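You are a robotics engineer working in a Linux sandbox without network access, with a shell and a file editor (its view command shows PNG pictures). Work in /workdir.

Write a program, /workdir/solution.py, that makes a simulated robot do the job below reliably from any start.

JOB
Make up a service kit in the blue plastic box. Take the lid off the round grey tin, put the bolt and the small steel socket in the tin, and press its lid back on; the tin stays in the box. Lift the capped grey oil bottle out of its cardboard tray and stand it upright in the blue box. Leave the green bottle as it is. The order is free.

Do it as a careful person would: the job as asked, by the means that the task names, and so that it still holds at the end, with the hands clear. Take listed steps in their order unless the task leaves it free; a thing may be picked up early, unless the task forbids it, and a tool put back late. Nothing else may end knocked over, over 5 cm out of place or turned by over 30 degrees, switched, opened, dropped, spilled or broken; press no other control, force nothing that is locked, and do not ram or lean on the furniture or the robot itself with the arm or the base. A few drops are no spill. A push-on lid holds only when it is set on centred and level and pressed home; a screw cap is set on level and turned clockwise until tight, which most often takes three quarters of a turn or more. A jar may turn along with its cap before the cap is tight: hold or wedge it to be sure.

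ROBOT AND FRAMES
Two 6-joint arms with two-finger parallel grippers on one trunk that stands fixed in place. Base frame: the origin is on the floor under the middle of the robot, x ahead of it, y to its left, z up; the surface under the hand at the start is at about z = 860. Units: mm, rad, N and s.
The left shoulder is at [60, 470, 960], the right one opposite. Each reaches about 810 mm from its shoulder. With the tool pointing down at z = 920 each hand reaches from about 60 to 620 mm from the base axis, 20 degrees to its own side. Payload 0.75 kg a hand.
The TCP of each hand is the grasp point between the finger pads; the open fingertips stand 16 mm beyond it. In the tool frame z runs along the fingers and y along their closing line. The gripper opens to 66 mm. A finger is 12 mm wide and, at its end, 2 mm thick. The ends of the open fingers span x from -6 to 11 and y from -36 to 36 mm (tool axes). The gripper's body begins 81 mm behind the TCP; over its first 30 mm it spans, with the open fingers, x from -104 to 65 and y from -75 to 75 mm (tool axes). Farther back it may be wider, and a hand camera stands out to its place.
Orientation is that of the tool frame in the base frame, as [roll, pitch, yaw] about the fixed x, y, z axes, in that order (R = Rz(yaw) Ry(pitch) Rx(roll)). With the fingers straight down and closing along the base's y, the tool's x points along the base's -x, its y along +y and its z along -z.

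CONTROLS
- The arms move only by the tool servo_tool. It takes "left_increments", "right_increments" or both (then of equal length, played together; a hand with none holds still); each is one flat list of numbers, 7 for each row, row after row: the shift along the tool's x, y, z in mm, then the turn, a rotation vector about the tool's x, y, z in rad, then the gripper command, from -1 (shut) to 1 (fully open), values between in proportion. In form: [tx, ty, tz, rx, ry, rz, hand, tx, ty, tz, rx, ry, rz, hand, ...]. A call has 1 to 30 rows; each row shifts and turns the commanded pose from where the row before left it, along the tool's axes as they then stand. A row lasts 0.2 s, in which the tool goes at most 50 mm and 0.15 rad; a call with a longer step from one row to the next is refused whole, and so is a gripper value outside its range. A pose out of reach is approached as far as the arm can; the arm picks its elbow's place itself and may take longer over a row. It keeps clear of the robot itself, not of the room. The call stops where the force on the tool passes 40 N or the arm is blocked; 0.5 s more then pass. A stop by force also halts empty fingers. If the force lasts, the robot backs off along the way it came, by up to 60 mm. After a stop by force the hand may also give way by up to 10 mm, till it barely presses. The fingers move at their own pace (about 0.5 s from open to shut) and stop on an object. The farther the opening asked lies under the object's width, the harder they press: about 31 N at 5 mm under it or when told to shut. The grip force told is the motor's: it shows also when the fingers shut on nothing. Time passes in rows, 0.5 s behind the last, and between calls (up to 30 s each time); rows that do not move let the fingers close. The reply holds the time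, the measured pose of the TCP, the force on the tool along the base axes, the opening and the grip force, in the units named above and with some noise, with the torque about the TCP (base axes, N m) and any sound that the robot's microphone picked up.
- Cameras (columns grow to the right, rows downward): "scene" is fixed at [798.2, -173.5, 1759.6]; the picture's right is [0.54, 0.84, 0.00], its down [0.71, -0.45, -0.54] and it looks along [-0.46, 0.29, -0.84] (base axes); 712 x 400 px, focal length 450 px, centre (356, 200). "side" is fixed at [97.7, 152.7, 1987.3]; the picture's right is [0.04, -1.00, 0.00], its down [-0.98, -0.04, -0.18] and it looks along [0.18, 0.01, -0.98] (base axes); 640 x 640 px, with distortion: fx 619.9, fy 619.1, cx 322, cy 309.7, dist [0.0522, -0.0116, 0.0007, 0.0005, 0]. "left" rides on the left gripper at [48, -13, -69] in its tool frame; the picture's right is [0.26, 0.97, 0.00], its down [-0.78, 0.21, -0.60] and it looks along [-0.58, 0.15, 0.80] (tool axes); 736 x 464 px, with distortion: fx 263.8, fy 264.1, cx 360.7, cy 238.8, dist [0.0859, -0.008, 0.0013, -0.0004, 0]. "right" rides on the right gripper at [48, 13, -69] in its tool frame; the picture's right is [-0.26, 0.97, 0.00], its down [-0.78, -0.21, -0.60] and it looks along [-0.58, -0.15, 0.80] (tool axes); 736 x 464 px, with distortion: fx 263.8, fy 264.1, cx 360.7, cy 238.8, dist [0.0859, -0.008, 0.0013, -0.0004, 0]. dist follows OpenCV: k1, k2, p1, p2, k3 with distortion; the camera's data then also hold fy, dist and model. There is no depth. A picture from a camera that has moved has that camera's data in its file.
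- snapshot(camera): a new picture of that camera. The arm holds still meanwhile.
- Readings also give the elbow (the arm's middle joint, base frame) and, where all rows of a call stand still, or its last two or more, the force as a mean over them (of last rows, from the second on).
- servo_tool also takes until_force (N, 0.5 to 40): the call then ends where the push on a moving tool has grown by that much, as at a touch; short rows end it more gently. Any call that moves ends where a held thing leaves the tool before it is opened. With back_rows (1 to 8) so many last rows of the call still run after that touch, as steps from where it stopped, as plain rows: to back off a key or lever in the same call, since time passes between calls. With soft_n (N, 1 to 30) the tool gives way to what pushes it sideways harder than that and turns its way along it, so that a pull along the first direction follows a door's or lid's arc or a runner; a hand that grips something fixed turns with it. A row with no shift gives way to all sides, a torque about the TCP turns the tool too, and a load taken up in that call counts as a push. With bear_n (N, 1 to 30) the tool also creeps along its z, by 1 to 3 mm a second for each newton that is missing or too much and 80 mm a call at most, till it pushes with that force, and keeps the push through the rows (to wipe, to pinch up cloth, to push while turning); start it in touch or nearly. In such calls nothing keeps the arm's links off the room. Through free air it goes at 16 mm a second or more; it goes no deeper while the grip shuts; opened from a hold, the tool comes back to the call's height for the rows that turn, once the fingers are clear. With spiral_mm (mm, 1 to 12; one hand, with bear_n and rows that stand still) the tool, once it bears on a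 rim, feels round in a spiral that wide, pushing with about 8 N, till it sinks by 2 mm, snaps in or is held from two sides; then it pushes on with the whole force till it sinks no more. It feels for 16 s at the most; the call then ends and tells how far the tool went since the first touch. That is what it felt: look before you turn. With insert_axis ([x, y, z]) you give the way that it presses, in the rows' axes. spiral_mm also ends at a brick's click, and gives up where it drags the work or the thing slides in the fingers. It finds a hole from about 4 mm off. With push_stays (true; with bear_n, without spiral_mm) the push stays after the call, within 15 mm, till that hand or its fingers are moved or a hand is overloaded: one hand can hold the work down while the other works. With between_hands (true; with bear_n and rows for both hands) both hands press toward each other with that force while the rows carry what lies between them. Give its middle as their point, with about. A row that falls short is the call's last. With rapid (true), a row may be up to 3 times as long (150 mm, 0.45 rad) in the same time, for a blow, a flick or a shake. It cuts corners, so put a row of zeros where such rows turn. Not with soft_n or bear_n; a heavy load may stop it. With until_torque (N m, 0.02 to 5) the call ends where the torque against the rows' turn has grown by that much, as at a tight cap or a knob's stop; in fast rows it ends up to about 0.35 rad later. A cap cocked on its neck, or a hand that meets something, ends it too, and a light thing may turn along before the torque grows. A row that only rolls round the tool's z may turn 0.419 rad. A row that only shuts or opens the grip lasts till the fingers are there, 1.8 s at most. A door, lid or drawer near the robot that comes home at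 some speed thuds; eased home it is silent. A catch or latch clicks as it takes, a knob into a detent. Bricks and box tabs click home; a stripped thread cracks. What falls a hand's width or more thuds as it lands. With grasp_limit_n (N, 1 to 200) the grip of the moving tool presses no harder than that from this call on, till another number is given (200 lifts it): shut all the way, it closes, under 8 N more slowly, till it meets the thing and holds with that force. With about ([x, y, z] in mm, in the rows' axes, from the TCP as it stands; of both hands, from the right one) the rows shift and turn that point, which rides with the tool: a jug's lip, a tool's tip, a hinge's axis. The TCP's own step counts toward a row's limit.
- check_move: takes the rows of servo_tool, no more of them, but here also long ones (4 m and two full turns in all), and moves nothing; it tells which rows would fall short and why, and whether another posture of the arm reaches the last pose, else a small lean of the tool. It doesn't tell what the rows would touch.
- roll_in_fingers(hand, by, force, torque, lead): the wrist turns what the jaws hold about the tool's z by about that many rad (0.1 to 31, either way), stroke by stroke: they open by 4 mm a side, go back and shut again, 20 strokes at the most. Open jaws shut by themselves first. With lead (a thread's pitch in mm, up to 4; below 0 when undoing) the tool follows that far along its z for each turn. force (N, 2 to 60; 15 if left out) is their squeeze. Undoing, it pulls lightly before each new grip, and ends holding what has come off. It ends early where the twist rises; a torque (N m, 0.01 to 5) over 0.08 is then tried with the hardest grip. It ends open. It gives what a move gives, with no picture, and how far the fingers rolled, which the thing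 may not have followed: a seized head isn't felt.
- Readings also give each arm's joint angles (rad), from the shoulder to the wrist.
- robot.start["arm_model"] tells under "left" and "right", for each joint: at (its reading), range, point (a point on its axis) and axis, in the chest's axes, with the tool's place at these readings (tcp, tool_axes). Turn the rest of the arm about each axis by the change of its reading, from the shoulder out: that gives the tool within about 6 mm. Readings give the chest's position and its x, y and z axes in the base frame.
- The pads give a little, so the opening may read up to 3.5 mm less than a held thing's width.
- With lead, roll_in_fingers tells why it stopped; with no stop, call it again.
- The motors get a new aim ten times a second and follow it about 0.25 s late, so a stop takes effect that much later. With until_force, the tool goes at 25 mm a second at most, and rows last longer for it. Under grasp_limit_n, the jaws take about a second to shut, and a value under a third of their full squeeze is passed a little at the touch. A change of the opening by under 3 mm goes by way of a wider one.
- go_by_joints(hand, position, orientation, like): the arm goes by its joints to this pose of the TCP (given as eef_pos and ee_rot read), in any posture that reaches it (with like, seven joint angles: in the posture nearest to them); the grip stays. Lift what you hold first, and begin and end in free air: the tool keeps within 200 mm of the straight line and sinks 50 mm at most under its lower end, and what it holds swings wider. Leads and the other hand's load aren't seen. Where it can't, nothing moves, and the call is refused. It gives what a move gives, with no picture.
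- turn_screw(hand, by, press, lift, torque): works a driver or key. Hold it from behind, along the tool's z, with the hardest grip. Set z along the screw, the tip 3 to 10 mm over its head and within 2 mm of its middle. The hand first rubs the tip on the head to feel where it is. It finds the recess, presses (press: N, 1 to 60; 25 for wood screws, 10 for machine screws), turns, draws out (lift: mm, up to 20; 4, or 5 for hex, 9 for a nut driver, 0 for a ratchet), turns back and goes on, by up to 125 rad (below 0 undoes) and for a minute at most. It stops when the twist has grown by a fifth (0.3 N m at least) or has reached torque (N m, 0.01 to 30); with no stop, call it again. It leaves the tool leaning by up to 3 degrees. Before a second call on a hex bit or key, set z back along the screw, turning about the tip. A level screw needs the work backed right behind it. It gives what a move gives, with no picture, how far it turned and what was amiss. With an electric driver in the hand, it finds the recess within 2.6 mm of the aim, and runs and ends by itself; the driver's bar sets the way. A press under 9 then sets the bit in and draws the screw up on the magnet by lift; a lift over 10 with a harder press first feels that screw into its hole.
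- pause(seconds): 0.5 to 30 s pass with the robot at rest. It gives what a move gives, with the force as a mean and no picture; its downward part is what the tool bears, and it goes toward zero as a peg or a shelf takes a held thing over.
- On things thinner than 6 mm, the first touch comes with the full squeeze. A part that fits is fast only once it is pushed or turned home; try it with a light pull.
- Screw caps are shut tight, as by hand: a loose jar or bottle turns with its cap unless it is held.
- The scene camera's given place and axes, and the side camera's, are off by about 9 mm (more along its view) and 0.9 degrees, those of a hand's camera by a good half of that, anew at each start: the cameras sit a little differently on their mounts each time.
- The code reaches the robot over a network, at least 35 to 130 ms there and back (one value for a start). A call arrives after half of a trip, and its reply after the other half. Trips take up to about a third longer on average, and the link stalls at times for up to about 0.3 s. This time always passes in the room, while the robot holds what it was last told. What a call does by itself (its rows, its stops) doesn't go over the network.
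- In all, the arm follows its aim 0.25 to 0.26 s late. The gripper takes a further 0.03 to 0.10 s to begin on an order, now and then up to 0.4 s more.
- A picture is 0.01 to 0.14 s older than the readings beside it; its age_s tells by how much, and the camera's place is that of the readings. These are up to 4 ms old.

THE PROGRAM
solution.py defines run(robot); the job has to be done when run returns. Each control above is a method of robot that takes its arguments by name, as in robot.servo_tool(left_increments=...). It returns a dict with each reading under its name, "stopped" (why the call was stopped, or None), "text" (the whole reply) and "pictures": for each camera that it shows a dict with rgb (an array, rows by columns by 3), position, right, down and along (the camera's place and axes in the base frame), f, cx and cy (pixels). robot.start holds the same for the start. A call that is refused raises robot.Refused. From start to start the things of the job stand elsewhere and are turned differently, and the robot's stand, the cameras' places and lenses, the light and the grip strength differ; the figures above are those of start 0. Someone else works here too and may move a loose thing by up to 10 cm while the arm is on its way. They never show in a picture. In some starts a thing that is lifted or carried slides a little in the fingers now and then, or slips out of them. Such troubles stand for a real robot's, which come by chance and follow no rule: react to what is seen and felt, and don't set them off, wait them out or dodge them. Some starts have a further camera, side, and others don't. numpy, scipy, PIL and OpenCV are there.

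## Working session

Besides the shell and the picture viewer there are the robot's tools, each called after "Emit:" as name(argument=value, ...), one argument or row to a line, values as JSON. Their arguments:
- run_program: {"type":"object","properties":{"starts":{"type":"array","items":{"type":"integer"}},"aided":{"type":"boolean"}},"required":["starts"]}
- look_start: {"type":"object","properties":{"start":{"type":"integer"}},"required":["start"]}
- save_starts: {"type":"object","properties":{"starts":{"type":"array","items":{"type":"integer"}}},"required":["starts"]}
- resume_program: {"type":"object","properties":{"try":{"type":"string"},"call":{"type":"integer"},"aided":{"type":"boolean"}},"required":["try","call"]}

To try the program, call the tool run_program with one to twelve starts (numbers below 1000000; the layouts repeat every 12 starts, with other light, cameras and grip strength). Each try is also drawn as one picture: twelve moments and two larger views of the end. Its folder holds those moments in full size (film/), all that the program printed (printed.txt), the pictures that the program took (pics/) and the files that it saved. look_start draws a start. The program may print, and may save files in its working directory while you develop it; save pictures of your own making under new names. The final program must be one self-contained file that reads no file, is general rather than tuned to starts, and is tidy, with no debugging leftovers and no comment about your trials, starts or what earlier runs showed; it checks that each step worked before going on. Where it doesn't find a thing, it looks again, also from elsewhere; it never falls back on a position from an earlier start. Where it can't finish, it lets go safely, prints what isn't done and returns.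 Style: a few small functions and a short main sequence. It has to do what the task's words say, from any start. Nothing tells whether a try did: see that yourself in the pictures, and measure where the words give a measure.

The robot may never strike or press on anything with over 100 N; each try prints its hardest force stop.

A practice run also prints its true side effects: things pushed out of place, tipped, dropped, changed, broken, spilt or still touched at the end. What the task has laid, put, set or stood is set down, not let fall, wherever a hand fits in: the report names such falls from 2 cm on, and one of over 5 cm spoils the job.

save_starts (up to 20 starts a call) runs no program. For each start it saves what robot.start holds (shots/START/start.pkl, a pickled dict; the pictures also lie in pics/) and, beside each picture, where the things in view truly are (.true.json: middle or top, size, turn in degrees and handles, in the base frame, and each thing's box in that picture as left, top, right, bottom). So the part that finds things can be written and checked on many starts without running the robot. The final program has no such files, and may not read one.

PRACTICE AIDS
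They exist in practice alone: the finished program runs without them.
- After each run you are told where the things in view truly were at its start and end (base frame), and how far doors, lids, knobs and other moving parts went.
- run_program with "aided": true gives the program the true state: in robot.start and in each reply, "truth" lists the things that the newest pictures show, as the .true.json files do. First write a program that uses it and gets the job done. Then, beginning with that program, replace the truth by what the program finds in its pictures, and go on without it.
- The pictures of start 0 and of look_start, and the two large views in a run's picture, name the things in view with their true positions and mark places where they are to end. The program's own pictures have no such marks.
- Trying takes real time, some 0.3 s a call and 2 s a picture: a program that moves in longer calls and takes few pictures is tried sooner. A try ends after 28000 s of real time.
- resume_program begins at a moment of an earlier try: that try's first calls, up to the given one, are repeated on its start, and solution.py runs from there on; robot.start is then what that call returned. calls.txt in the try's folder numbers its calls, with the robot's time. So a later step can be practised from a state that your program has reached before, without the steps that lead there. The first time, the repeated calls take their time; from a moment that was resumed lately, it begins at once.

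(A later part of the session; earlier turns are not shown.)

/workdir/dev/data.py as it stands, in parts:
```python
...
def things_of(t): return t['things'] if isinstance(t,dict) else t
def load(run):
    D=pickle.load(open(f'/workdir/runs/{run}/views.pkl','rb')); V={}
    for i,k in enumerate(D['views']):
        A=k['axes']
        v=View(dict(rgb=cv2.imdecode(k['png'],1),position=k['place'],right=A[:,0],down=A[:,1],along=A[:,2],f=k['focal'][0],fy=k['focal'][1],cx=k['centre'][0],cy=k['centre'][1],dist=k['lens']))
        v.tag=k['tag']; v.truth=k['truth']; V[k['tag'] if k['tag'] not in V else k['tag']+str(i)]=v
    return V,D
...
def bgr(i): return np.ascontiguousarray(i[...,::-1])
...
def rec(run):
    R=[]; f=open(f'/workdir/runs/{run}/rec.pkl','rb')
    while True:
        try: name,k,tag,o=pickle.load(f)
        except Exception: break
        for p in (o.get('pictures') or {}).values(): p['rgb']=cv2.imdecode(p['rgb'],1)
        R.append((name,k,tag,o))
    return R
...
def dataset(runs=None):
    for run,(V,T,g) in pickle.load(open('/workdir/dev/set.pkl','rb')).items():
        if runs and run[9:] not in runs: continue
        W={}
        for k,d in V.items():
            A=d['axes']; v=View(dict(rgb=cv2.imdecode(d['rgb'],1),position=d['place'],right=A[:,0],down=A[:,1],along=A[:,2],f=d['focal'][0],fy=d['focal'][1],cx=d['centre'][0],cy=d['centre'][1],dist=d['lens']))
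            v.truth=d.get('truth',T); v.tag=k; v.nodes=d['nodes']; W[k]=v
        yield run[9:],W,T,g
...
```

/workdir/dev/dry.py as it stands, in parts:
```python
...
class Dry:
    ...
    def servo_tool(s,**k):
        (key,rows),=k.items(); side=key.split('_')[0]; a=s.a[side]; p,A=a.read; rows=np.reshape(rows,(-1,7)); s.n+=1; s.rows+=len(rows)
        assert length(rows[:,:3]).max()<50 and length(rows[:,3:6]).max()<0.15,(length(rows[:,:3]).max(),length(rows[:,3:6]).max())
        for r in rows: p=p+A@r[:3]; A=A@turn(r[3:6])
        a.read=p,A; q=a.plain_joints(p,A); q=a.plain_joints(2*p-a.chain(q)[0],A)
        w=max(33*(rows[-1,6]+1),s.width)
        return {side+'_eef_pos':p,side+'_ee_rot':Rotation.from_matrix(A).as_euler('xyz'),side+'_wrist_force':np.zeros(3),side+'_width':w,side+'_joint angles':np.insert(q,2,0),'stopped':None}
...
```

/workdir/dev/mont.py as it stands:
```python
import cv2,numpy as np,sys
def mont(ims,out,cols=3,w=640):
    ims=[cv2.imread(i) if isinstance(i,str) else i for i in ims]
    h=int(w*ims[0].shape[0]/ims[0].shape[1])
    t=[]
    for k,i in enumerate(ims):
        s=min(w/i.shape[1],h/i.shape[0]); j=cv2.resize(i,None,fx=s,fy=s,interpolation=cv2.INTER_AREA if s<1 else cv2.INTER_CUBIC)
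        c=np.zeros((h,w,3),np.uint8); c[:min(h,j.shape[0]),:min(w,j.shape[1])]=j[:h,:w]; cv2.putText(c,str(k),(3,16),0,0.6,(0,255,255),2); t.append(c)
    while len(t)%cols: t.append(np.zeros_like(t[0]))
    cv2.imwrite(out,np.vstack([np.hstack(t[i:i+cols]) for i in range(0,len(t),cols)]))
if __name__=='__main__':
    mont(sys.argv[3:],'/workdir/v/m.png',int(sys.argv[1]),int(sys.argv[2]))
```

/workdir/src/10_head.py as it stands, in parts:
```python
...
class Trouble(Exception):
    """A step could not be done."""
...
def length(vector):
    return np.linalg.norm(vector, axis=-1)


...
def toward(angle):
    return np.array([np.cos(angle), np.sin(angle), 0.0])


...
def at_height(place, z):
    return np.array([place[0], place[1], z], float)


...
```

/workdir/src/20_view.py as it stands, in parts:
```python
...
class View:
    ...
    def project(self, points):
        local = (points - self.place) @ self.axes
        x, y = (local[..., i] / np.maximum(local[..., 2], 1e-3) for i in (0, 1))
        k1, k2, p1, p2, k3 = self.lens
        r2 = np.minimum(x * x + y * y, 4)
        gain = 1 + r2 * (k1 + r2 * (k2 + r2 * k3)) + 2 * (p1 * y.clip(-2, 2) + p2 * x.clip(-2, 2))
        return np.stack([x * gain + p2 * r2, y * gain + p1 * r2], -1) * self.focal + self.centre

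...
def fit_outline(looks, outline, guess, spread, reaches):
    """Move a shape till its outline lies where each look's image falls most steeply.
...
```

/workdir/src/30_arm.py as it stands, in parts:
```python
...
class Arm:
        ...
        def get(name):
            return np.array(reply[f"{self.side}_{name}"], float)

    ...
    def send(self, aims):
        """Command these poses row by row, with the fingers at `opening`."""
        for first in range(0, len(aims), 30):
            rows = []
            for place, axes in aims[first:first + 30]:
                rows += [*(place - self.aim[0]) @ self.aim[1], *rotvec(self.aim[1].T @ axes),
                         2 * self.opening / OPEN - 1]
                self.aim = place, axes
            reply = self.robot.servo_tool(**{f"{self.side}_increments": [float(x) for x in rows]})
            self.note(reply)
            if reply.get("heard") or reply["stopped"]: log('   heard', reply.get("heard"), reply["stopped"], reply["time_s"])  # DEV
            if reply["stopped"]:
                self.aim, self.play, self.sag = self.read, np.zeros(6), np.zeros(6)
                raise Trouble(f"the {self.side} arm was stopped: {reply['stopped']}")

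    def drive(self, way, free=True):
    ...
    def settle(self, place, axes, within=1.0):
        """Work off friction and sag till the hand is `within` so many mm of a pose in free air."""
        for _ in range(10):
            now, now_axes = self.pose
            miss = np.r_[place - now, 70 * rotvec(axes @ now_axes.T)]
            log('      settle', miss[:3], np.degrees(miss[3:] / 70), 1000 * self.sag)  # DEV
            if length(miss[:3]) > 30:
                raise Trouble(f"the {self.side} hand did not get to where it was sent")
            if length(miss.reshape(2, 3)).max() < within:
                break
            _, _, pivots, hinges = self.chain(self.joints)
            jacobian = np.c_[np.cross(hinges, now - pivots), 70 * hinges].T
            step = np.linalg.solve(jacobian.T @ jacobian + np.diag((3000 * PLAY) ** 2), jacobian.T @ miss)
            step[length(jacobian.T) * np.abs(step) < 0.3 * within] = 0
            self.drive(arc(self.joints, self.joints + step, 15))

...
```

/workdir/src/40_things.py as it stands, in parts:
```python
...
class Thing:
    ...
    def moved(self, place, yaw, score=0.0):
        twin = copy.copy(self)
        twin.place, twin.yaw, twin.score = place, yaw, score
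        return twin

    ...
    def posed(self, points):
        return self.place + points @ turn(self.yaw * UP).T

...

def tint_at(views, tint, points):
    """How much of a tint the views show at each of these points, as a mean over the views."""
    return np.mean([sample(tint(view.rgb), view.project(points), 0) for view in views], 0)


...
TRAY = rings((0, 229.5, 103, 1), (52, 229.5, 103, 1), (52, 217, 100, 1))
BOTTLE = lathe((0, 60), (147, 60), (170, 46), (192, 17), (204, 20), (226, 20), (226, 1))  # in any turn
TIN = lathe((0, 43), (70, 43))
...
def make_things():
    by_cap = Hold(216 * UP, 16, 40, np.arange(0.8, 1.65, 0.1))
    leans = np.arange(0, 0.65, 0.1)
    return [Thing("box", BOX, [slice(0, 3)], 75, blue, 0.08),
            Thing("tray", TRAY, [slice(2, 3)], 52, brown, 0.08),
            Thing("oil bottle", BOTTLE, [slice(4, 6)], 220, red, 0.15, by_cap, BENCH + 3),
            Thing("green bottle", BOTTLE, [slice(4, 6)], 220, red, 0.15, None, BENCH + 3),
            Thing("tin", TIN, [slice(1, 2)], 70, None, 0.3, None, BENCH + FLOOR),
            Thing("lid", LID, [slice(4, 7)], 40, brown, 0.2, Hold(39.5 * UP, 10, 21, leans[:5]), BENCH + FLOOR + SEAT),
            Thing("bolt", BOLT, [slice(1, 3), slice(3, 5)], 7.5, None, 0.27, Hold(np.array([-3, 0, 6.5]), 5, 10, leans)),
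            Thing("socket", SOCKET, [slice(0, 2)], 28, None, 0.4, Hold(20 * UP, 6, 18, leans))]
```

Emit:
run_program(
  starts=[0],
  aided=true,
)

```text
start 0: the program ran to its end; ended at 172 s after 68 calls; force stops 0; side effects: none; picture: runs/011_start0/film.png
truly, at the start (base frame, mm): bolt tin middle [450.0, -130.0, 899.0], turned -90.0 degrees; bolt middle [275.0, -54.0, 869.0], turned -31.0 degrees; socket middle [259.0, 136.0, 874.0], turned -120.0 degrees; slideway oil bottle middle [443.0, 230.0, 974.0], turned -92.0 degrees; box top [450.0, -70.0, 864.0], turned -90.0 degrees; coolant bottle middle [464.0, 490.0, 974.0], turned -131.0 degrees; lid middle [443.0, 230.0, 1078.0], turned -92.0 degrees; lid middle [450.0, -130.0, 942.0], turned -90.0 degrees; parts box middle [450.0, -70.0, 897.0], turned -90.0 degrees; spare cardboard tray middle [430.0, 340.0, 886.0], turned 0.0 degrees; inspection card middle [595.0, -190.0, 860.0], turned -86.0 degrees; lid middle [464.0, 490.0, 1078.0], turned -131.0 degrees
truly, at the end (base frame, mm): bolt tin middle [450.0, -131.0, 899.0], turned -90.0 degrees; bolt middle [280.0, -45.0, 868.0], turned -30.0 degrees; socket middle [259.0, 136.0, 874.0], turned -120.0 degrees; slideway oil bottle middle [443.0, 230.0, 974.0], turned -92.0 degrees; box top [450.0, -70.0, 864.0], turned -90.0 degrees; coolant bottle middle [464.0, 490.0, 974.0], turned -131.0 degrees; parts box middle [450.0, -70.0, 897.0], turned -90.0 degrees; lid middle [464.0, 490.0, 1078.0], turned -131.0 degrees; lid middle [315.0, -325.0, 882.0], turned -101.0 degrees; lid middle [443.0, 230.0, 1078.0], turned -92.0 degrees; spare cardboard tray middle [430.0, 340.0, 886.0], turned 0.0 degrees; inspection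 card middle [595.0, -190.0, 860.0], turned -86.0 degrees; sanding block middle [640.0, -50.0, 875.0], turned -5.0 degrees; aluminium block middle [597.0, 435.0, 908.0], turned -90.0 degrees; aluminium block middle [597.0, 335.0, 908.0], turned -90.0 degrees; aluminium block middle [597.0, 435.0, 889.0], turned -90.0 degrees
truly, parts that move: degreaser bottle trigger turns from 0 (shut) to 20 (open) degrees: -0 at the start, -0 to -0 on the way, -0 at the end; bench scale tare button slides from 0 (shut) to 2 (open) mm: -0 at the start, -0 to -0 on the way, -0 at the end
the right arm was stopped: stopped in row 1 (right hand): the held thing left the tool; the commanded pose is now the measured one
```

```bash
cd /workdir/runs/011_start0; cat dev.txt; tail -12 calls.txt | cut -c1-250
```

```text
   chose free way for the right hand 0.19
   chose free way for the right hand 0.19
   chose free way for the right hand 0.14
   chose free way for the right hand 0.17
   chose free way for the left hand 0.35
   chose free way for the left hand 0.29
   chose free way for the left hand 0.18
   chose free way for the left hand 0.16
   see box 10 [445.9 -74.  860. ] 90.0 0.23 err [-0.1 -0.7]
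   see tray 10 [424.7 333.3 860. ] 90.0 0.22 err [-1.3 -3.3]
   see oil bottle 10 [462.2 487.8 863. ] 0.0 0.45 err [ 23.2 261.2]
   see green bottle 10 [439.7 226.8 863. ] 0.0 0.37 err [ -20.3 -259.8]
   see lid 10 [ 445.9 -133.5  920. ] 0.0 0.66 err [-0.1 -0.2]
   see bolt 10 [271.5 -57.  860. ] 329.0 0.39 err [0.5 0.4]
   see socket 10 [255. 133. 860.] 0.0 0.5 err [-0.   0.4]
   chose bare place on the bench 60.0
   chose way to take the lid 0.15
PICK lid right [41.1  5.7]
   chose free way for the left hand 0.16
   chose place to look from 1.15
   chose free way for the right hand 0.17
   see lid 1 [ 445.9 -133.   920. ] 0.0 0.86 err [-0.1  0.3]
   chose free way for the right hand 0.04
      settle [ 0.1 -2.3  6.7] [ 0.6 -0.1 -0.4] [ 5.   0.  -2.4 -6.3  0.2  2.9]
      settle [ 0.6 -1.   4.2] [ 0.6 -0.6 -0.2] [  2.1 -10.3  -2.4  -5.6   0.2   2.8]
      settle [-0.2  0.2  2.1] [ 0.4 -0.4  0. ] [  1.4 -15.    0.1  -5.6   0.2   2.8]
   see lid 1 [ 446.4 -133.   920. ] 0.0 0.91 err [0.4 0.3]
      settle [-0.2  0.9 -4.8] [-0.4  0.2  0.2] [ 3.6 -7.6  2.9 -5.6 -3.8  2.9]
      settle [ 0.7 -0.2  0.6] [0.1 0.2 0.2] [ 3.6 -6.8  2.9 -5.6 -3.8  0.9]
      settle [ 0.4 -0.2  0.1] [0.1 0.2 0.2] [ 0.7 -6.   2.9 -0.6 -3.8 -6. ]
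   gripped 19.6 [-0.5  0.4 -0.5]
   heard pop None 99.3
   lifted 19.6 [-0.4 -1.4 22.5]
      TRUTH hand [ 445.5 -134.9  988. ] tin [ 446.  -134.4  899. ] t0 y-90.0 lid [ 446.  -135.4  965. ] t1 y-90.0 bolt [271.  -57.4 869. ] t0 y-31.0 socket [255.  132.6 874. ] t0 y-120.0 oil bottle [439.  226.6 974. ] t0 y-92.0 green bottle [460.  486.6 974. ] t0 y-131.0 box [446.  -73.4 897. ] t0 y-90.0
   chose way to set the lid down 0.02
PUT lid [ 310. -330.  860.] [ 309.3 -330.4  905.4]
   chose free way for the right hand 0.28
      settle [ 0.6 -0.4  0.8] [-0.2 -0.1  0.3] [  4.8   0.5  -5.9 -13.8   3.6   7.4]
      settle [0.8 1.  1.5] [ 0.2 -0.3  0.1] [  4.8   0.5  -9.  -13.8   3.6   7.4]
      settle [-0.5  1.3  0.4] [ 0.2 -0.2 -0. ] [  5.9  -2.   -9.  -13.8   3.6   9.1]
      settle [-1.1  0.5 -1.8] [-0.1  0.5 -0.2] [  8.1  -2.   -7.7 -13.8   3.6  13.1]
      settle [-0.1 -1.6  1.2] [-0.2  0.1  0.1] [  8.1  -2.   -7.7 -13.8   3.8  11.1]
      settle [0.4 0.6 0.3] [ 0.1 -0.1  0.1] [  8.   -2.   -8.5 -13.8   3.8  11.1]
      TRUTH hand [ 308.9 -331.   920.1] lid [ 310.  -331.4  897. ] t0 y-101.0
   down [ 1.4  1.7 -0.5] [ 0.  -0.6  0.2] [ 5.2 -0.9 20.3]
      TRUTH hand [ 310.7 -328.7  904.9] lid [ 311.  -329.4  882. ] t0 y-101.0
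      TRUTH hand [ 304.5 -329.6  951.5] lid [ 311.  -328.4  882. ] t0 y-101.0
   chose place to look from 0.73
   chose free way for the right hand 0.08
   see tin 1 [ 445.3 -135.3  864. ] 0.0 0.5 err [-0.7 -0.9]
   chose way to take the bolt 0.17
PICK bolt right [-30.9   0. ]
   chose free way for the left hand 0.16
   chose place to look from 1.29
   chose free way for the right hand 0.27
   see bolt 1 [272.5 -57.5 860. ] 331.0 0.59 err [ 1.5 -0.1]
   chose free way for the right hand 0.34
      settle [ 1.6 -2.1 -3. ] [-0.4  0.3 -0.7] [ 0.1 -3.9 -3.1  0.8  4.2 -0.1]
      settle [ 0.4 -0.8  0.2] [-0.   0.2 -0.4] [-1.8 -3.9 -3.1  0.8  4.2 -0.1]
   see bolt 1 [272. -57. 860.] 331.0 0.57 err [1.  0.4]
      settle [-0.4  0.3 -0.6] [-0.1 -0.2  0.6] [-1.8 -2.2 -3.1  0.8  4.2 -1.1]
      settle [-0.4  0.7  1.1] [0.1 0.1 0. ] [-1.  -2.2 -3.1  0.8  4.2 -2.1]
   gripped 8.4 [ 0.6 -0.4 -1.1]
   lifted 0.0 [-1.5 -1.5 24. ]
      TRUTH hand [267.9 -57.1 901.5] bolt [276.  -48.4 868. ] t60 y-30.0
   chose way into the tin 0.11
   chose free way for the right hand 0.48
   heard None stopped in row 1 (right hand): the held thing left the tool; the commanded pose is now the measured one 171.6
TROUBLE the right arm was stopped: stopped in row 1 (right hand): the held thing left the tool; the commanded pose is now the measured one
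57 154.9 s servo_tool
58 158.1 s servo_tool
59 158.2 s snapshot
60 161.2 s servo_tool
61 162.2 s servo_tool
62 162.4 s snapshot
63 164.5 s servo_tool
64 165.9 s servo_tool
65 167.5 s servo_tool
66 169.9 s servo_tool
67 170.0 s snapshot
68 171.6 s servo_tool
```

View /workdir/runs/011_start0/film.png

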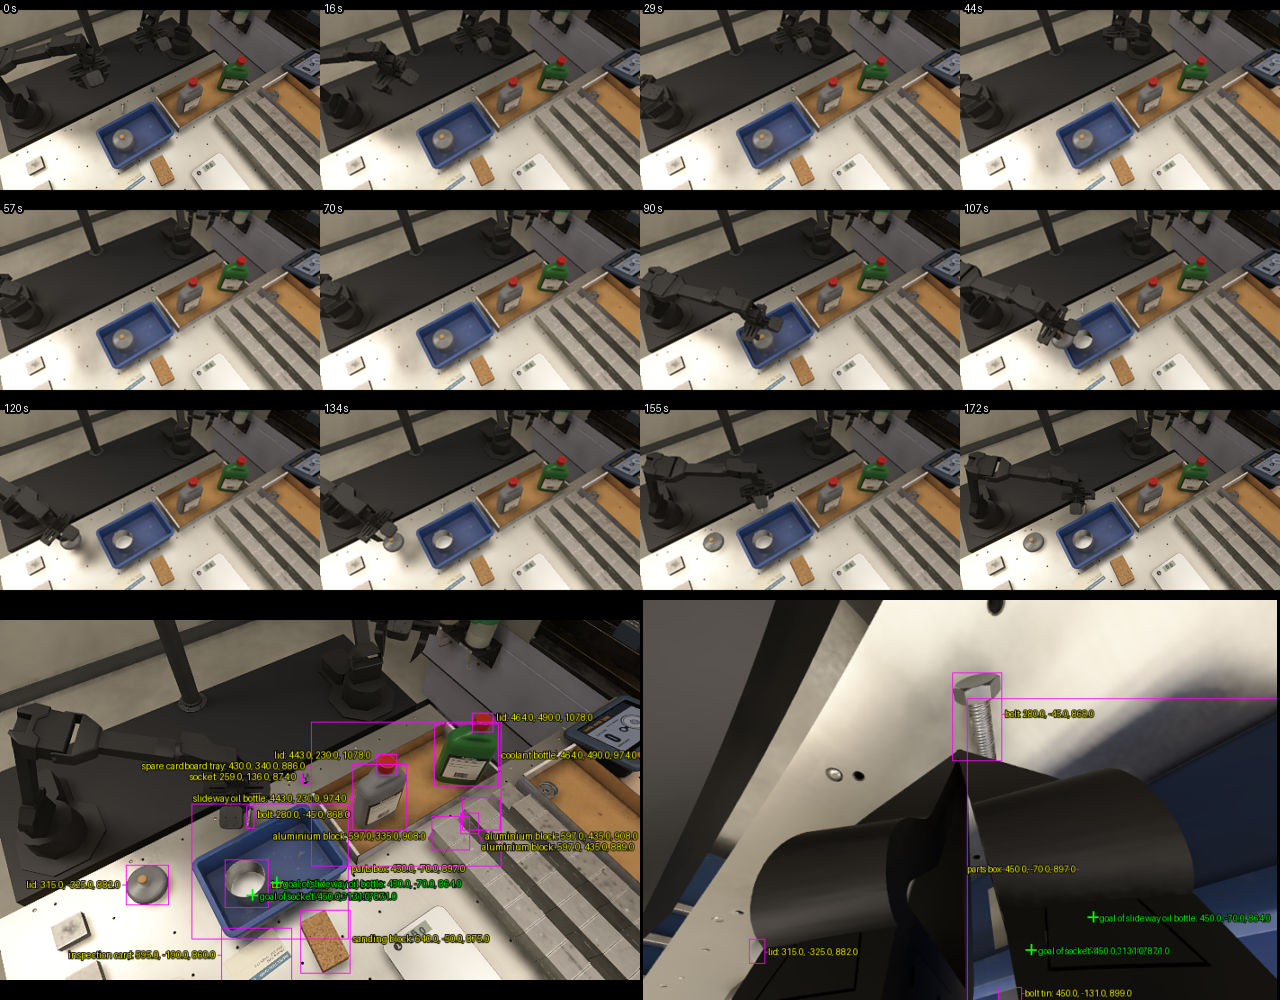

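```bash
cd /workdir/dev; cat > show.py <<'E'
from data import *
R=rec(sys.argv[1])
for i in range(int(sys.argv[2]),int(sys.argv[3])+1):
    n,k,tag,o=R[i]
    if n=='snapshot': print(i,'snap',k, [(t['name'],t['centre'],t['tilt']) for t in things_of(o.get('truth') or []) if t['name'] in sys.argv[4:]]); continue
    key=[x for x in k if 'incr' in x][0]; s=key.split('_')[0]
    print(i,o['time_s'],len(k[key])//7,'rows',o[s+'_eef_pos'],'w',o[s+'_width'],'gf',o[s+'_grasp_force'],'F',o[s+'_wrist_force'],o.get('heard'),o['stopped'], [(t['name'],t['centre'],t['tilt']) for t in things_of(o.get('truth') or []) if t['name'] in sys.argv[4:]])
E
python show.py 011_start0 59 68 bolt; ls ../runs/011_start0/pics | tail -4; cd ../runs/011_start0/pics; python ../../../dev/mont.py 2 736 $(ls *right.png | tail -3) $(ls *right.png | tail -7 | head -3)
```

```text
59 snap {'camera': 'right'} [('bolt', [275.0, -54.0, 869.0], 0)]
60 161.2 9 rows [271.9, -52.1, 922.1] w 34.0 gf 0.0 F [1.3, 4.7, 5.8] None None [('bolt', [275.0, -54.0, 869.0], 0)]
61 162.2 2 rows [273.1, -53.4, 918.9] w 34.0 gf 0.0 F [-0.5, -0.9, 3.0] None None [('bolt', [275.0, -54.0, 869.0], 0)]
62 snap {'camera': 'right'} [('bolt', [275.0, -54.0, 869.0], 0)]
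63 164.5 6 rows [273.8, -54.4, 885.1] w 34.0 gf 0.1 F [2.4, 3.6, 6.7] None None [('bolt', [275.0, -54.0, 869.0], 0)]
64 165.9 4 rows [273.8, -54.9, 877.4] w 34.0 gf 0.1 F [-4.3, -10.1, 3.3] None None [('bolt', [275.0, -54.0, 869.0], 0)]
65 167.5 4 rows [274.0, -54.6, 877.4] w 8.4 gf 31.1 F [3.2, 4.3, 8.5] None None [('bolt', [275.0, -54.0, 869.0], 1)]
66 169.9 9 rows [271.7, -55.6, 902.5] w 0.0 gf 23.5 F [-0.6, -1.5, -9.4] None None [('bolt', [280.0, -45.0, 868.0], 60)]
67 snap {'camera': 'right'} [('bolt', [280.0, -45.0, 868.0], 60)]
68 171.6 9 rows [272.0, -55.1, 903.4] w 0.0 gf 24.0 F [2.3, 3.8, 2.1] None stopped in row 1 (right hand): the held thing left the tool; the commanded pose is now the measured one [('bolt', [280.0, -45.0, 868.0], 60)]
082_right.json
082_right.png
088_right.json
088_right.png
```

View /workdir/v/m.png

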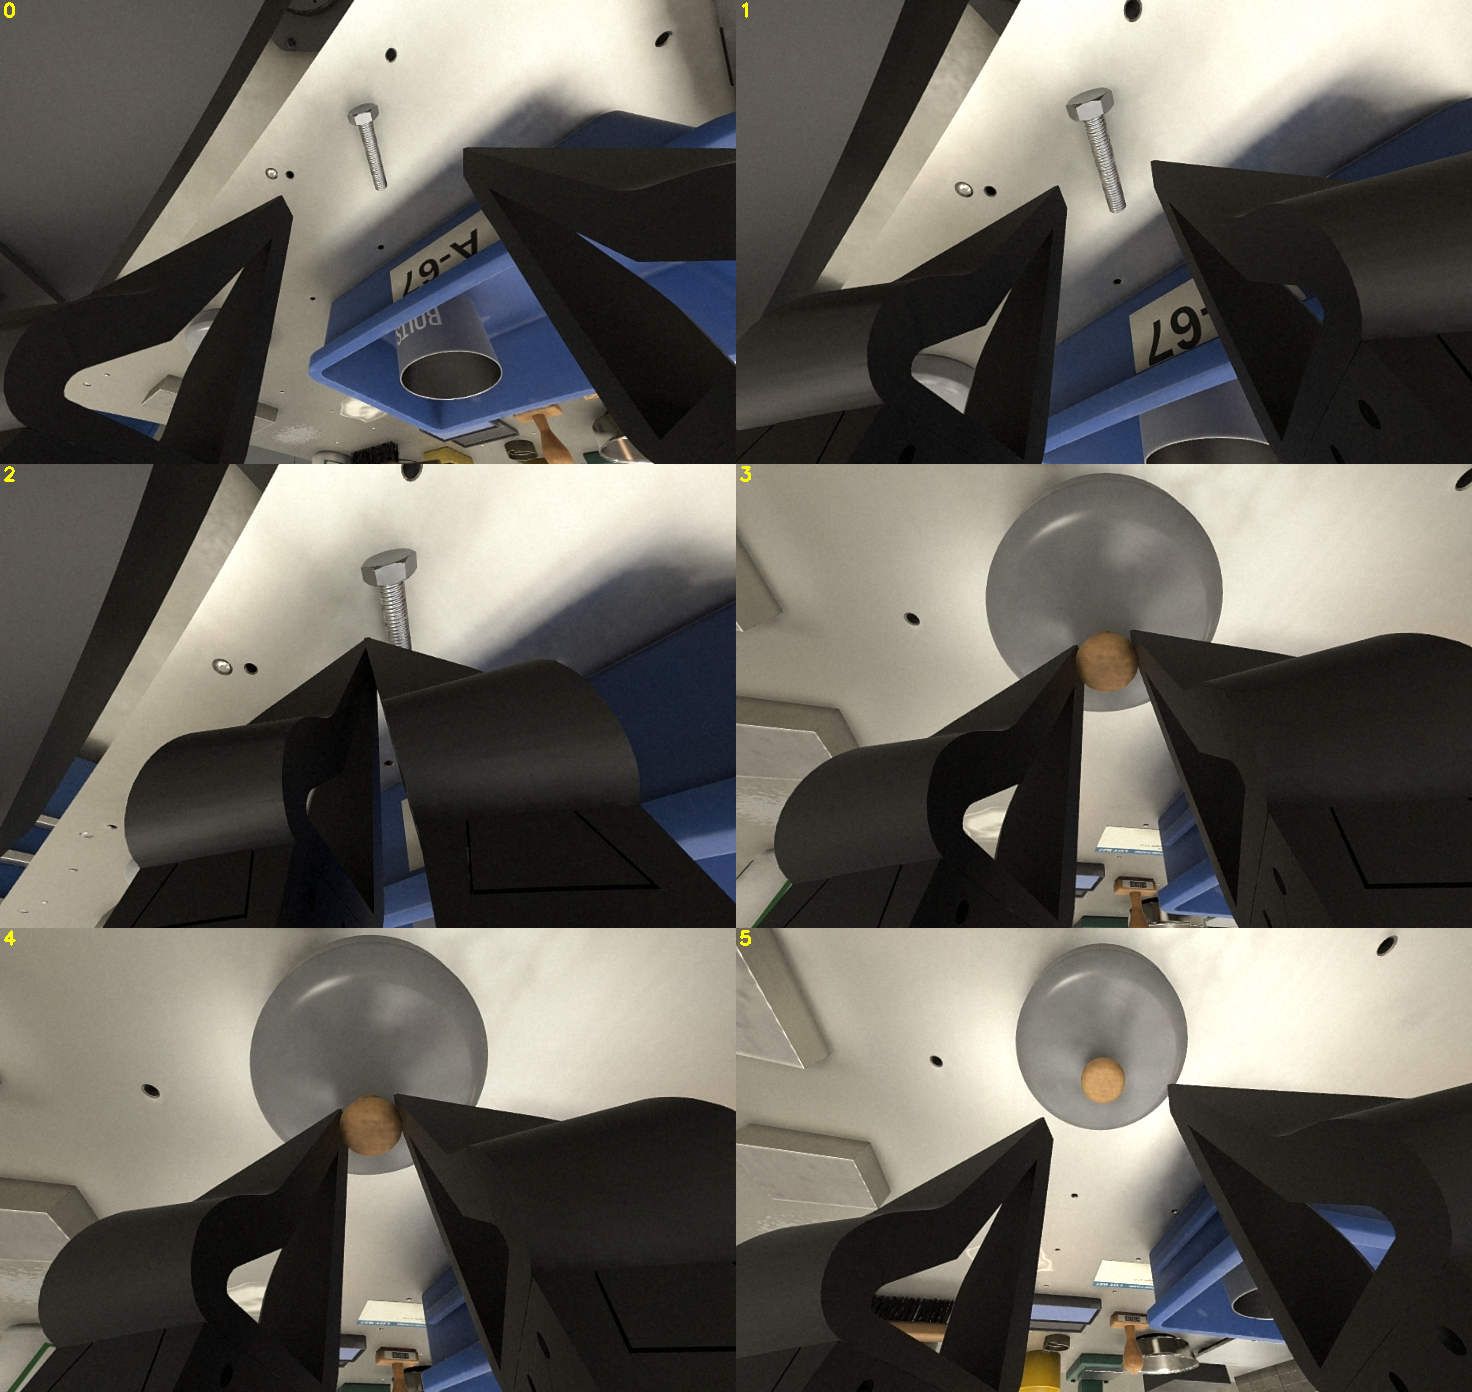

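```bash
cd /workdir; cat > solution.py <<'E'
import numpy as np
def run(robot):
    f=open('dev.txt','w')
    def go(tag,dz,g,n=1):
        o=robot.servo_tool(right_increments=[0,0,-dz/n,0,0,0,g]*n+[0,0,0,0,0,0,g])
        T=o['truth']; T=T['things'] if isinstance(T,dict) else T
        print(tag,o['time_s'],o['right_eef_pos'],o['right_width'],o['right_grasp_force'],o['right_wrist_force'],[(t['centre'],t['tilt']) for t in T if t['name']=='bolt'],o['stopped'],o.get('heard'),file=f,flush=True)
    for i in range(14): go('up',4,-1)
    go('up',60,-1,6); go('down',-60,-1,6)
E
```

```text
(no output)
```

Emit:
resume_program(
  try="011_start0",
  call=65,
  aided=true,
)

```text
start 0: the program ran to its end; ended at 185 s after 16 calls; force stops 0; side effects: none; picture: runs/012_start0/film.png
truly, at the start (base frame, mm): bolt tin middle [450.0, -130.0, 899.0], turned -90.0 degrees; bolt middle [275.0, -54.0, 869.0], turned -31.0 degrees; socket middle [259.0, 136.0, 874.0], turned -120.0 degrees; slideway oil bottle middle [443.0, 230.0, 974.0], turned -92.0 degrees; box top [450.0, -70.0, 864.0], turned -90.0 degrees; coolant bottle middle [464.0, 490.0, 974.0], turned -131.0 degrees; lid middle [443.0, 230.0, 1078.0], turned -92.0 degrees; lid middle [450.0, -130.0, 942.0], turned -90.0 degrees; parts box middle [450.0, -70.0, 897.0], turned -90.0 degrees; spare cardboard tray middle [430.0, 340.0, 886.0], turned 0.0 degrees; inspection card middle [595.0, -190.0, 860.0], turned -86.0 degrees; lid middle [464.0, 490.0, 1078.0], turned -131.0 degrees
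truly, at the end (base frame, mm): bolt tin middle [450.0, -131.0, 899.0], turned -90.0 degrees; bolt middle [275.0, -60.0, 869.0], turned -30.0 degrees; socket middle [259.0, 136.0, 874.0], turned -120.0 degrees; slideway oil bottle middle [443.0, 230.0, 974.0], turned -92.0 degrees; box top [450.0, -70.0, 864.0], turned -90.0 degrees; coolant bottle middle [464.0, 490.0, 974.0], turned -131.0 degrees; parts box middle [450.0, -70.0, 897.0], turned -90.0 degrees; lid middle [464.0, 490.0, 1078.0], turned -131.0 degrees; lid middle [315.0, -325.0, 882.0], turned -101.0 degrees; lid middle [443.0, 230.0, 1078.0], turned -92.0 degrees; spare cardboard tray middle [430.0, 340.0, 886.0], turned 0.0 degrees; inspection card middle [595.0, -190.0, 860.0], turned -86.0 degrees; sanding block middle [640.0, -50.0, 875.0], turned -5.0 degrees; aluminium block middle [597.0, 435.0, 908.0], turned -90.0 degrees; aluminium block middle [597.0, 335.0, 908.0], turned -90.0 degrees; aluminium block middle [597.0, 435.0, 889.0], turned -90.0 degrees
truly, parts that move: bench scale tare button slides from 0 (shut) to 2 (open) mm: -0 at the start, -0 to -0 on the way, -0 at the end
```

```bash
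cd /workdir/runs; cat $(ls -d 012*)/dev.txt
```

```text
up 168.5 [273.8, -54.9, 877.6] 8.4 31.7 [-1.2, -5.3, -0.2] [([275.0, -55.0, 869.0], 1)] None None
up 169.5 [272.7, -56.7, 877.4] 8.4 31.3 [-1.5, -3.4, -1.8] [([274.0, -57.0, 869.0], 0)] None None
up 170.5 [271.9, -58.6, 877.4] 8.4 31.6 [-3.9, -5.9, -2.8] [([273.0, -58.0, 869.0], 0)] None None
up 171.5 [271.2, -59.0, 879.2] 8.4 31.1 [-4.7, -8.2, -5.8] [([272.0, -59.0, 871.0], 1)] None None
up 172.5 [271.3, -59.5, 880.8] 8.4 30.8 [-2.6, -6.3, -7.1] [([272.0, -59.0, 872.0], 1)] None None
up 173.5 [271.2, -59.6, 882.8] 8.4 31.0 [-2.4, -4.5, -8.6] [([272.0, -60.0, 874.0], 1)] None None
up 174.5 [271.2, -59.2, 885.4] 8.4 31.1 [-2.3, -3.8, -8.4] [([272.0, -59.0, 877.0], 1)] None None
up 175.5 [270.7, -60.4, 887.2] 8.4 31.1 [-0.7, -1.8, -9.6] [([272.0, -60.0, 879.0], 2)] None None
up 176.5 [271.1, -60.1, 890.3] 8.4 31.7 [-1.9, -1.6, -9.9] [([272.0, -60.0, 882.0], 2)] None None
up 177.5 [271.3, -59.8, 895.2] 8.4 31.2 [0.0, -1.8, -9.9] [([272.0, -60.0, 887.0], 2)] None None
up 178.5 [271.6, -59.5, 900.1] 0.0 23.5 [0.2, 0.9, -8.5] [([275.0, -60.0, 869.0], 0)] None None
up 179.3 [271.8, -58.6, 902.0] 0.0 23.9 [4.0, 7.8, 3.6] [([275.0, -60.0, 869.0], 0)] stopped in row 2 (right hand): the held thing left the tool; the commanded pose is now the measured one None
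up 180.3 [271.6, -59.0, 902.0] 0.0 23.7 [-0.4, -0.1, -2.3] [([275.0, -60.0, 869.0], 0)] None None
up 181.3 [270.6, -61.0, 902.5] 0.0 23.8 [-4.4, -8.9, -5.6] [([275.0, -60.0, 869.0], 0)] None None
up 183.3 [273.7, -58.8, 954.8] 0.0 23.3 [-2.1, -2.0, -9.2] [([275.0, -60.0, 869.0], 0)] None None
down 185.3 [273.6, -59.4, 916.9] 0.0 23.5 [3.9, 3.8, 6.1] [([275.0, -60.0, 869.0], 0)] None None
```

```bash
cd /workdir; python - <<'E'
s=open('src/30_arm.py').read()
s=s.replace('''                raise Trouble(f"the {self.side} arm was stopped: {reply['stopped']}")
''','''            if self.load and self.width < self.load.thing.hold.width / 2:
                thing, self.load = self.load.thing, None
                raise Trouble(f"the {thing.name} slipped out of the fingers")
            if reply["stopped"] and "left the tool" not in reply["stopped"]:
                raise Trouble(f"the {self.side} arm {reply['stopped']}")
''')
s=s.replace('''        for _ in range(10):
            now, now_axes = self.pose''','''        for tries in range(10):
            now, now_axes = self.pose''').replace("if length(miss[:3]) > 30:","if length(miss[:3]) > 4 + 14 * 0.7 ** tries:")
open('src/30_arm.py','w').write(s)
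E
sed -n '/def send/,/def drive/p' src/30_arm.py
```

```text
    def send(self, aims):
        """Command these poses row by row, with the fingers at `opening`."""
        for first in range(0, len(aims), 30):
            rows = []
            for place, axes in aims[first:first + 30]:
                rows += [*(place - self.aim[0]) @ self.aim[1], *rotvec(self.aim[1].T @ axes),
                         2 * self.opening / OPEN - 1]
                self.aim = place, axes
            reply = self.robot.servo_tool(**{f"{self.side}_increments": [float(x) for x in rows]})
            self.note(reply)
            if reply.get("heard") or reply["stopped"]: log('   heard', reply.get("heard"), reply["stopped"], reply["time_s"])  # DEV
            if reply["stopped"]:
                self.aim, self.play, self.sag = self.read, np.zeros(6), np.zeros(6)
            if self.load and self.width < self.load.thing.hold.width / 2:
                thing, self.load = self.load.thing, None
                raise Trouble(f"the {thing.name} slipped out of the fingers")
            if reply["stopped"] and "left the tool" not in reply["stopped"]:
                raise Trouble(f"the {self.side} arm {reply['stopped']}")

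    def drive(self, way, free=True):
```

```bash
cd /workdir; python - <<'E'
s=open('src/30_arm.py').read()
s=s.replace('''            if reply["stopped"] and "left the tool" not in reply["stopped"]:''','''            if reply["stopped"]:''')
open('src/30_arm.py','w').write(s)
s=open('src/40_things.py').read()
s=s.replace('''def tint_at(''','''def refined(thing, views):
    """A copy of a tinted thing, shifted in height too till its mark fits the views."""
    ways = np.array([toward(angle)[:2] for angle in np.arange(40) * np.pi / 20])

    def outline(view, shift):
        pixels = view.project(thing.posed(thing.marks[0]) + shift)
        return pixels[(pixels @ ways.T).argmax(0)], ways

    looks = [(view, thing.tint(view.rgb)) for view in views]
    shift, share = fit_outline(looks, outline, np.zeros(3), [8, 8, 8], (18, 8, 4, 2))
    return thing.moved(thing.place + shift, thing.yaw, share)


def tint_at(''')
open('src/40_things.py','w').write(s)
E
cd dev; cat > q4.py <<'E'
from data import *
ims=[]
for run,V,T,g in dataset():
    *_,oil,grn,tin,lid,bolt,sock=make_things(); out=[]
    lid.place=at_height(T['lid']['centre'],920); oil.place=at_height(T['slideway oil bottle']['centre'],863)
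    for t,ks in ((lid,['rtin0']),(lid,['rtin0','rtin1']),(lid,['rtin1','rs1','rs2']),(oil,['lcap0']),(oil,['lcap0','lcap1'])):
        vs=[V[k] for k in ks if k in V]; f=refined(t.moved(t.place+[3,-3,6],0),vs); out.append('%s %.2f'%(f.place-t.place,f.score))
    print(run,*out)
    for t,k in ((lid,'rtin1'),(lid,'rs2'),(oil,'lcap1')):
        if k not in V or run not in ('12','13','14','17'): continue
        v=V[k]; P=v.project(t.posed(t.marks[0])); c=P.mean(0); r=np.abs(P-c).max()*1.5; s=150/r
        im=cv2.warpAffine(bgr(v.rgb),np.array([[s,0,150-s*c[0]],[0,s,150-s*c[1]]]),(300,300),flags=cv2.INTER_CUBIC)
        cv2.polylines(im,[cv2.convexHull(((P-c)*s+150).astype(np.int32))],True,(0,255,0),1); ims.append(im)
mont(ims,'/workdir/v/m.png',6,260)
E
python q4.py
```

```text
12 [ 3.   2.3 -6.9] 0.97 [ 1.3  1.  -2.8] 0.94 [ 1.   0.6 -1.9] 0.79 [ 8.9 -4.3 -8.2] 1.00 [ 4.6 -2.2 -1.9] 0.45
13 [ 2.7  1.4 -6. ] 1.00 [ 1.   0.6 -2.2] 0.97 [ 0.7  0.4 -1.1] 0.85 [ 7.2 -3.7 -6.7] 1.00 [ 2.9 -1.3 -1. ] 0.60
14 [  7.4   4.4 -17.3] 1.00 [ 3.6  2.  -8.6] 0.81 [ 1.7  0.5 -3.3] 0.53 [ 11.1  -4.2 -10.9] 0.95 [ 4.6 -1.6 -2.8] 0.41
15 [  4.8   2.2 -10. ] 1.00 [ 2.2  1.  -4.3] 0.90 [ 1.4  0.7 -2.2] 0.68 [ 10.3  -4.3 -10.2] 0.95 [ 5.9 -2.8 -2.9] 0.57
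16 [ 0.4  0.5 -0.7] 1.00 [ 0.6  0.4 -0.5] 0.94 [ 0.8  0.3 -0.8] 0.91 [ 6.4 -3.9 -5.9] 1.00 [ 3.9 -1.6 -1.9] 0.70
17 [  5.7   3.3 -13.4] 1.00 [ 2.9  1.3 -6.7] 0.84 [ 1.8  0.3 -2.5] 0.64 [ 9.1 -4.7 -8.4] 0.90 [ 3.8 -2.1 -1.3] 0.38
6 [ 0.6  1.1 -0.5] 1.00 [0.2 0.5 0.1] 0.84 [ 0.2  0.3 -0.2] 0.86 [ 8.3 -3.6 -8.2] 1.00 [ 2.8 -1.3 -1.3] 0.45
19 [ 0.2  0.4 -0.7] 0.93 [-0.1  0.2 -0.1] 0.84 [ 0.2  0.3 -0.7] 0.60 [ 7.3 -2.7 -6.1] 0.93 [ 3.4 -0.6 -0.8] 0.69
20 [ 0.7  0.5 -1.3] 0.97 [ 0.4  0.5 -0.8] 0.96 [0.1 0.2 0.2] 0.88 [ 7.2 -3.1 -7.3] 0.88 [ 3.3 -1.4 -2.1] 0.65
9 [-0.5  0.3  1.5] 1.00 [-0.1  0.5 -0. ] 0.95 [-0.1  0.2  0.5] 0.84 [ 7.  -3.8 -7.1] 0.95 [ 4.2 -1.9 -2.6] 0.60
10 [ 2.4  1.3 -4.5] 1.00 [ 2.7  1.6 -4.2] 0.85 [ 2.1  1.2 -1.9] 0.75 [ 6.8 -2.4 -6.6] 0.97 [ 4.3 -1.4 -3. ] 0.75
23 [ 2.5  1.5 -5.8] 1.00 [ 1.2  0.8 -2.6] 0.96 [ 0.8  0.4 -1.1] 0.81 [ 9.1 -4.6 -8.8] 1.00 [ 3.4 -1.3 -1.4] 0.44
```

View /workdir/v/m.png

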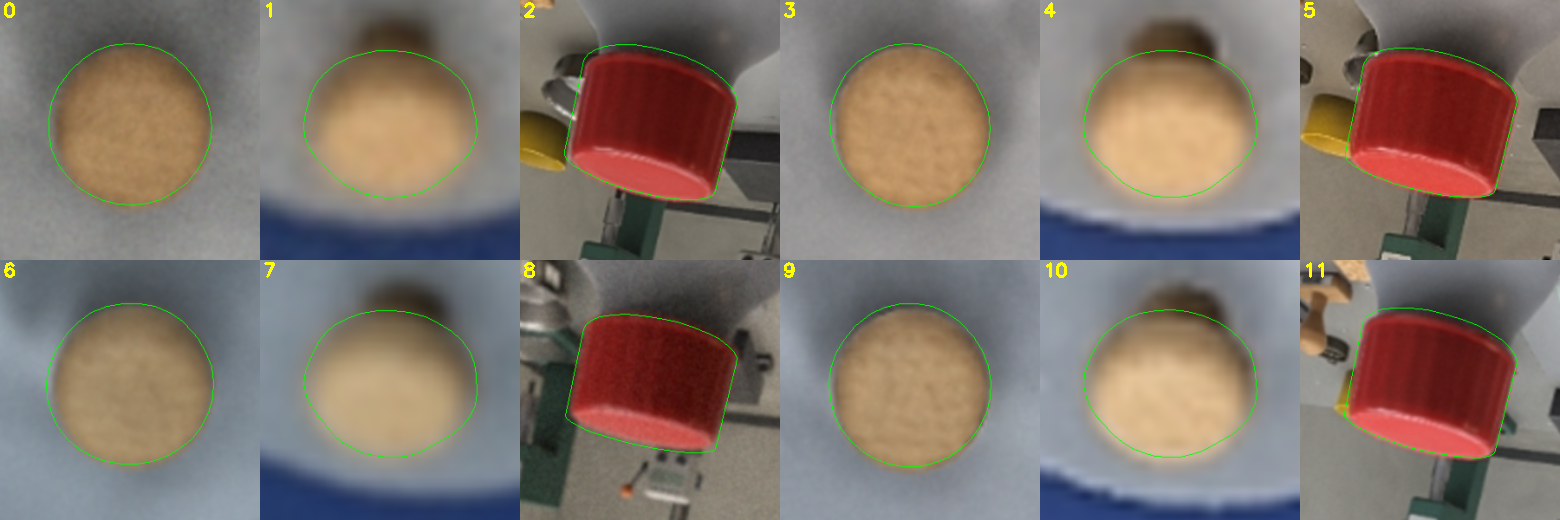

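```bash
cd /workdir; python - <<'E'
s=open('src/40_things.py').read()
old=s[s.index('    def outline(view, shift):'):s.index('def tint_at')]
new='''    mark = thing.posed(thing.marks[0])

    def outline(view, change):  # a shift, and a growth that takes up what the light does to the outline
        pixels = view.project(mark + change[:3] + change[3] * (mark - mark.mean(0)))
        return pixels[(pixels @ ways.T).argmax(0)], ways

    looks = [(view, thing.tint(view.rgb)) for view in views]
    change, share = fit_outline(looks, outline, np.zeros(4), [8, 8, 8, 0.1], (14, 7, 4, 2))
    return thing.moved(thing.place + change[:3], thing.yaw, share)


'''
s=s.replace(old,new).replace("* np.pi / 20])\n\n    mark","* np.pi / 20])\n    mark")
s=s.replace("(204, 20), (226, 20), (226, 1))","(204, 19.5), (224, 19.5), (226, 17.5), (226, 1))").replace("[slice(4, 6)]","[slice(4, 7)]")
open('src/40_things.py','w').write(s)
E
cd dev; sed -i "s/(lid,\['rtin0'\]),/(lid,['rs1','rs2','rs3','rpark','ls1','ls2','scene']),/" q4.py; python q4.py
```

```text
12 [ 0.1  0.3 -0.6] 0.78 [-0.7  0.   2. ] 0.99 [ 0.   0.3 -0. ] 0.88 [ 0.5 -0.1  1.1] 1.00 [ 1.4 -0.4  0.2] 0.97
13 [ 0.2 -0.  -0.5] 0.76 [ 0.3  0.4 -0.5] 1.00 [0.2 0.2 0.1] 0.88 [0.3 0.1 1.1] 0.95 [ 1.9 -0.7 -0.3] 0.94
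14 [ 0.2 -0.2 -0.8] 0.59 [-1.6 -0.3  3.6] 0.91 [-0.6  0.1  0.9] 0.81 [ 0.  -0.  -0.5] 0.93 [ 0.9 -0.4 -1.2] 0.91
15 [ 0.6  0.3 -0.9] 0.69 [-0.   0.5  0.6] 0.95 [ 0.5  0.6 -0.6] 0.79 [0.7 0.4 0.4] 0.90 [ 1.7 -0.3 -0.6] 0.86
16 [ 0.2  0.3 -0.7] 0.78 [-0.5 -0.   2.1] 0.96 [ 0.7  0.3 -0.6] 0.91 [ 0.4 -0.2  0.9] 0.90 [ 2.4 -0.4 -0.7] 0.80
17 [ 0.3  0.1 -0.2] 0.64 [0.2 0.2 0.9] 1.00 [0.3 0.2 0.5] 0.93 [ 0.4 -0.3  0.5] 0.85 [ 0.6 -0.3  0.4] 0.90
6 [ 0.   0.2 -0.1] 0.74 [-1.3 -0.1  3.8] 0.94 [0.1 0.2 0.1] 0.86 [-0.1 -0.2  0.5] 1.00 [ 0.6 -0.7 -0.2] 0.99
19 [-0.4 -0.2 -0.3] 0.76 [-1.  -0.4  1.8] 0.82 [ 0.1  0.3 -0.7] 0.62 [ 0.2 -0.   1.3] 0.97 [1.7 0.2 0.4] 0.89
20 [ 0.2 -0.  -0.3] 0.79 [ 0.4  0.5 -0.8] 0.96 [-0.   0.2  0.5] 0.87 [-0.4 -0.2  0.6] 0.88 [ 1.9 -0.8 -1.2] 0.85
9 [ 0.5  0.2 -0.6] 0.75 [-0.3  0.4  0.5] 0.95 [-0.2  0.2  0.5] 0.85 [-0.1 -0.3  1. ] 0.93 [ 2.8 -1.2 -1.5] 0.80
10 [ 0.4  0.1 -0.8] 0.76 [ 4.2  2.2 -7.8] 0.90 [ 1.9  1.1 -1.6] 0.70 [0.1 0.4 0.9] 0.97 [ 3.3 -1.  -2. ] 0.94
23 [ 0.2 -0.1 -0.6] 0.71 [ 0.2  0.4 -0.2] 0.96 [0.1 0.2 0. ] 0.90 [ 0.2 -0.2  0.6] 0.95 [1.1 0.2 0.2] 0.86
```

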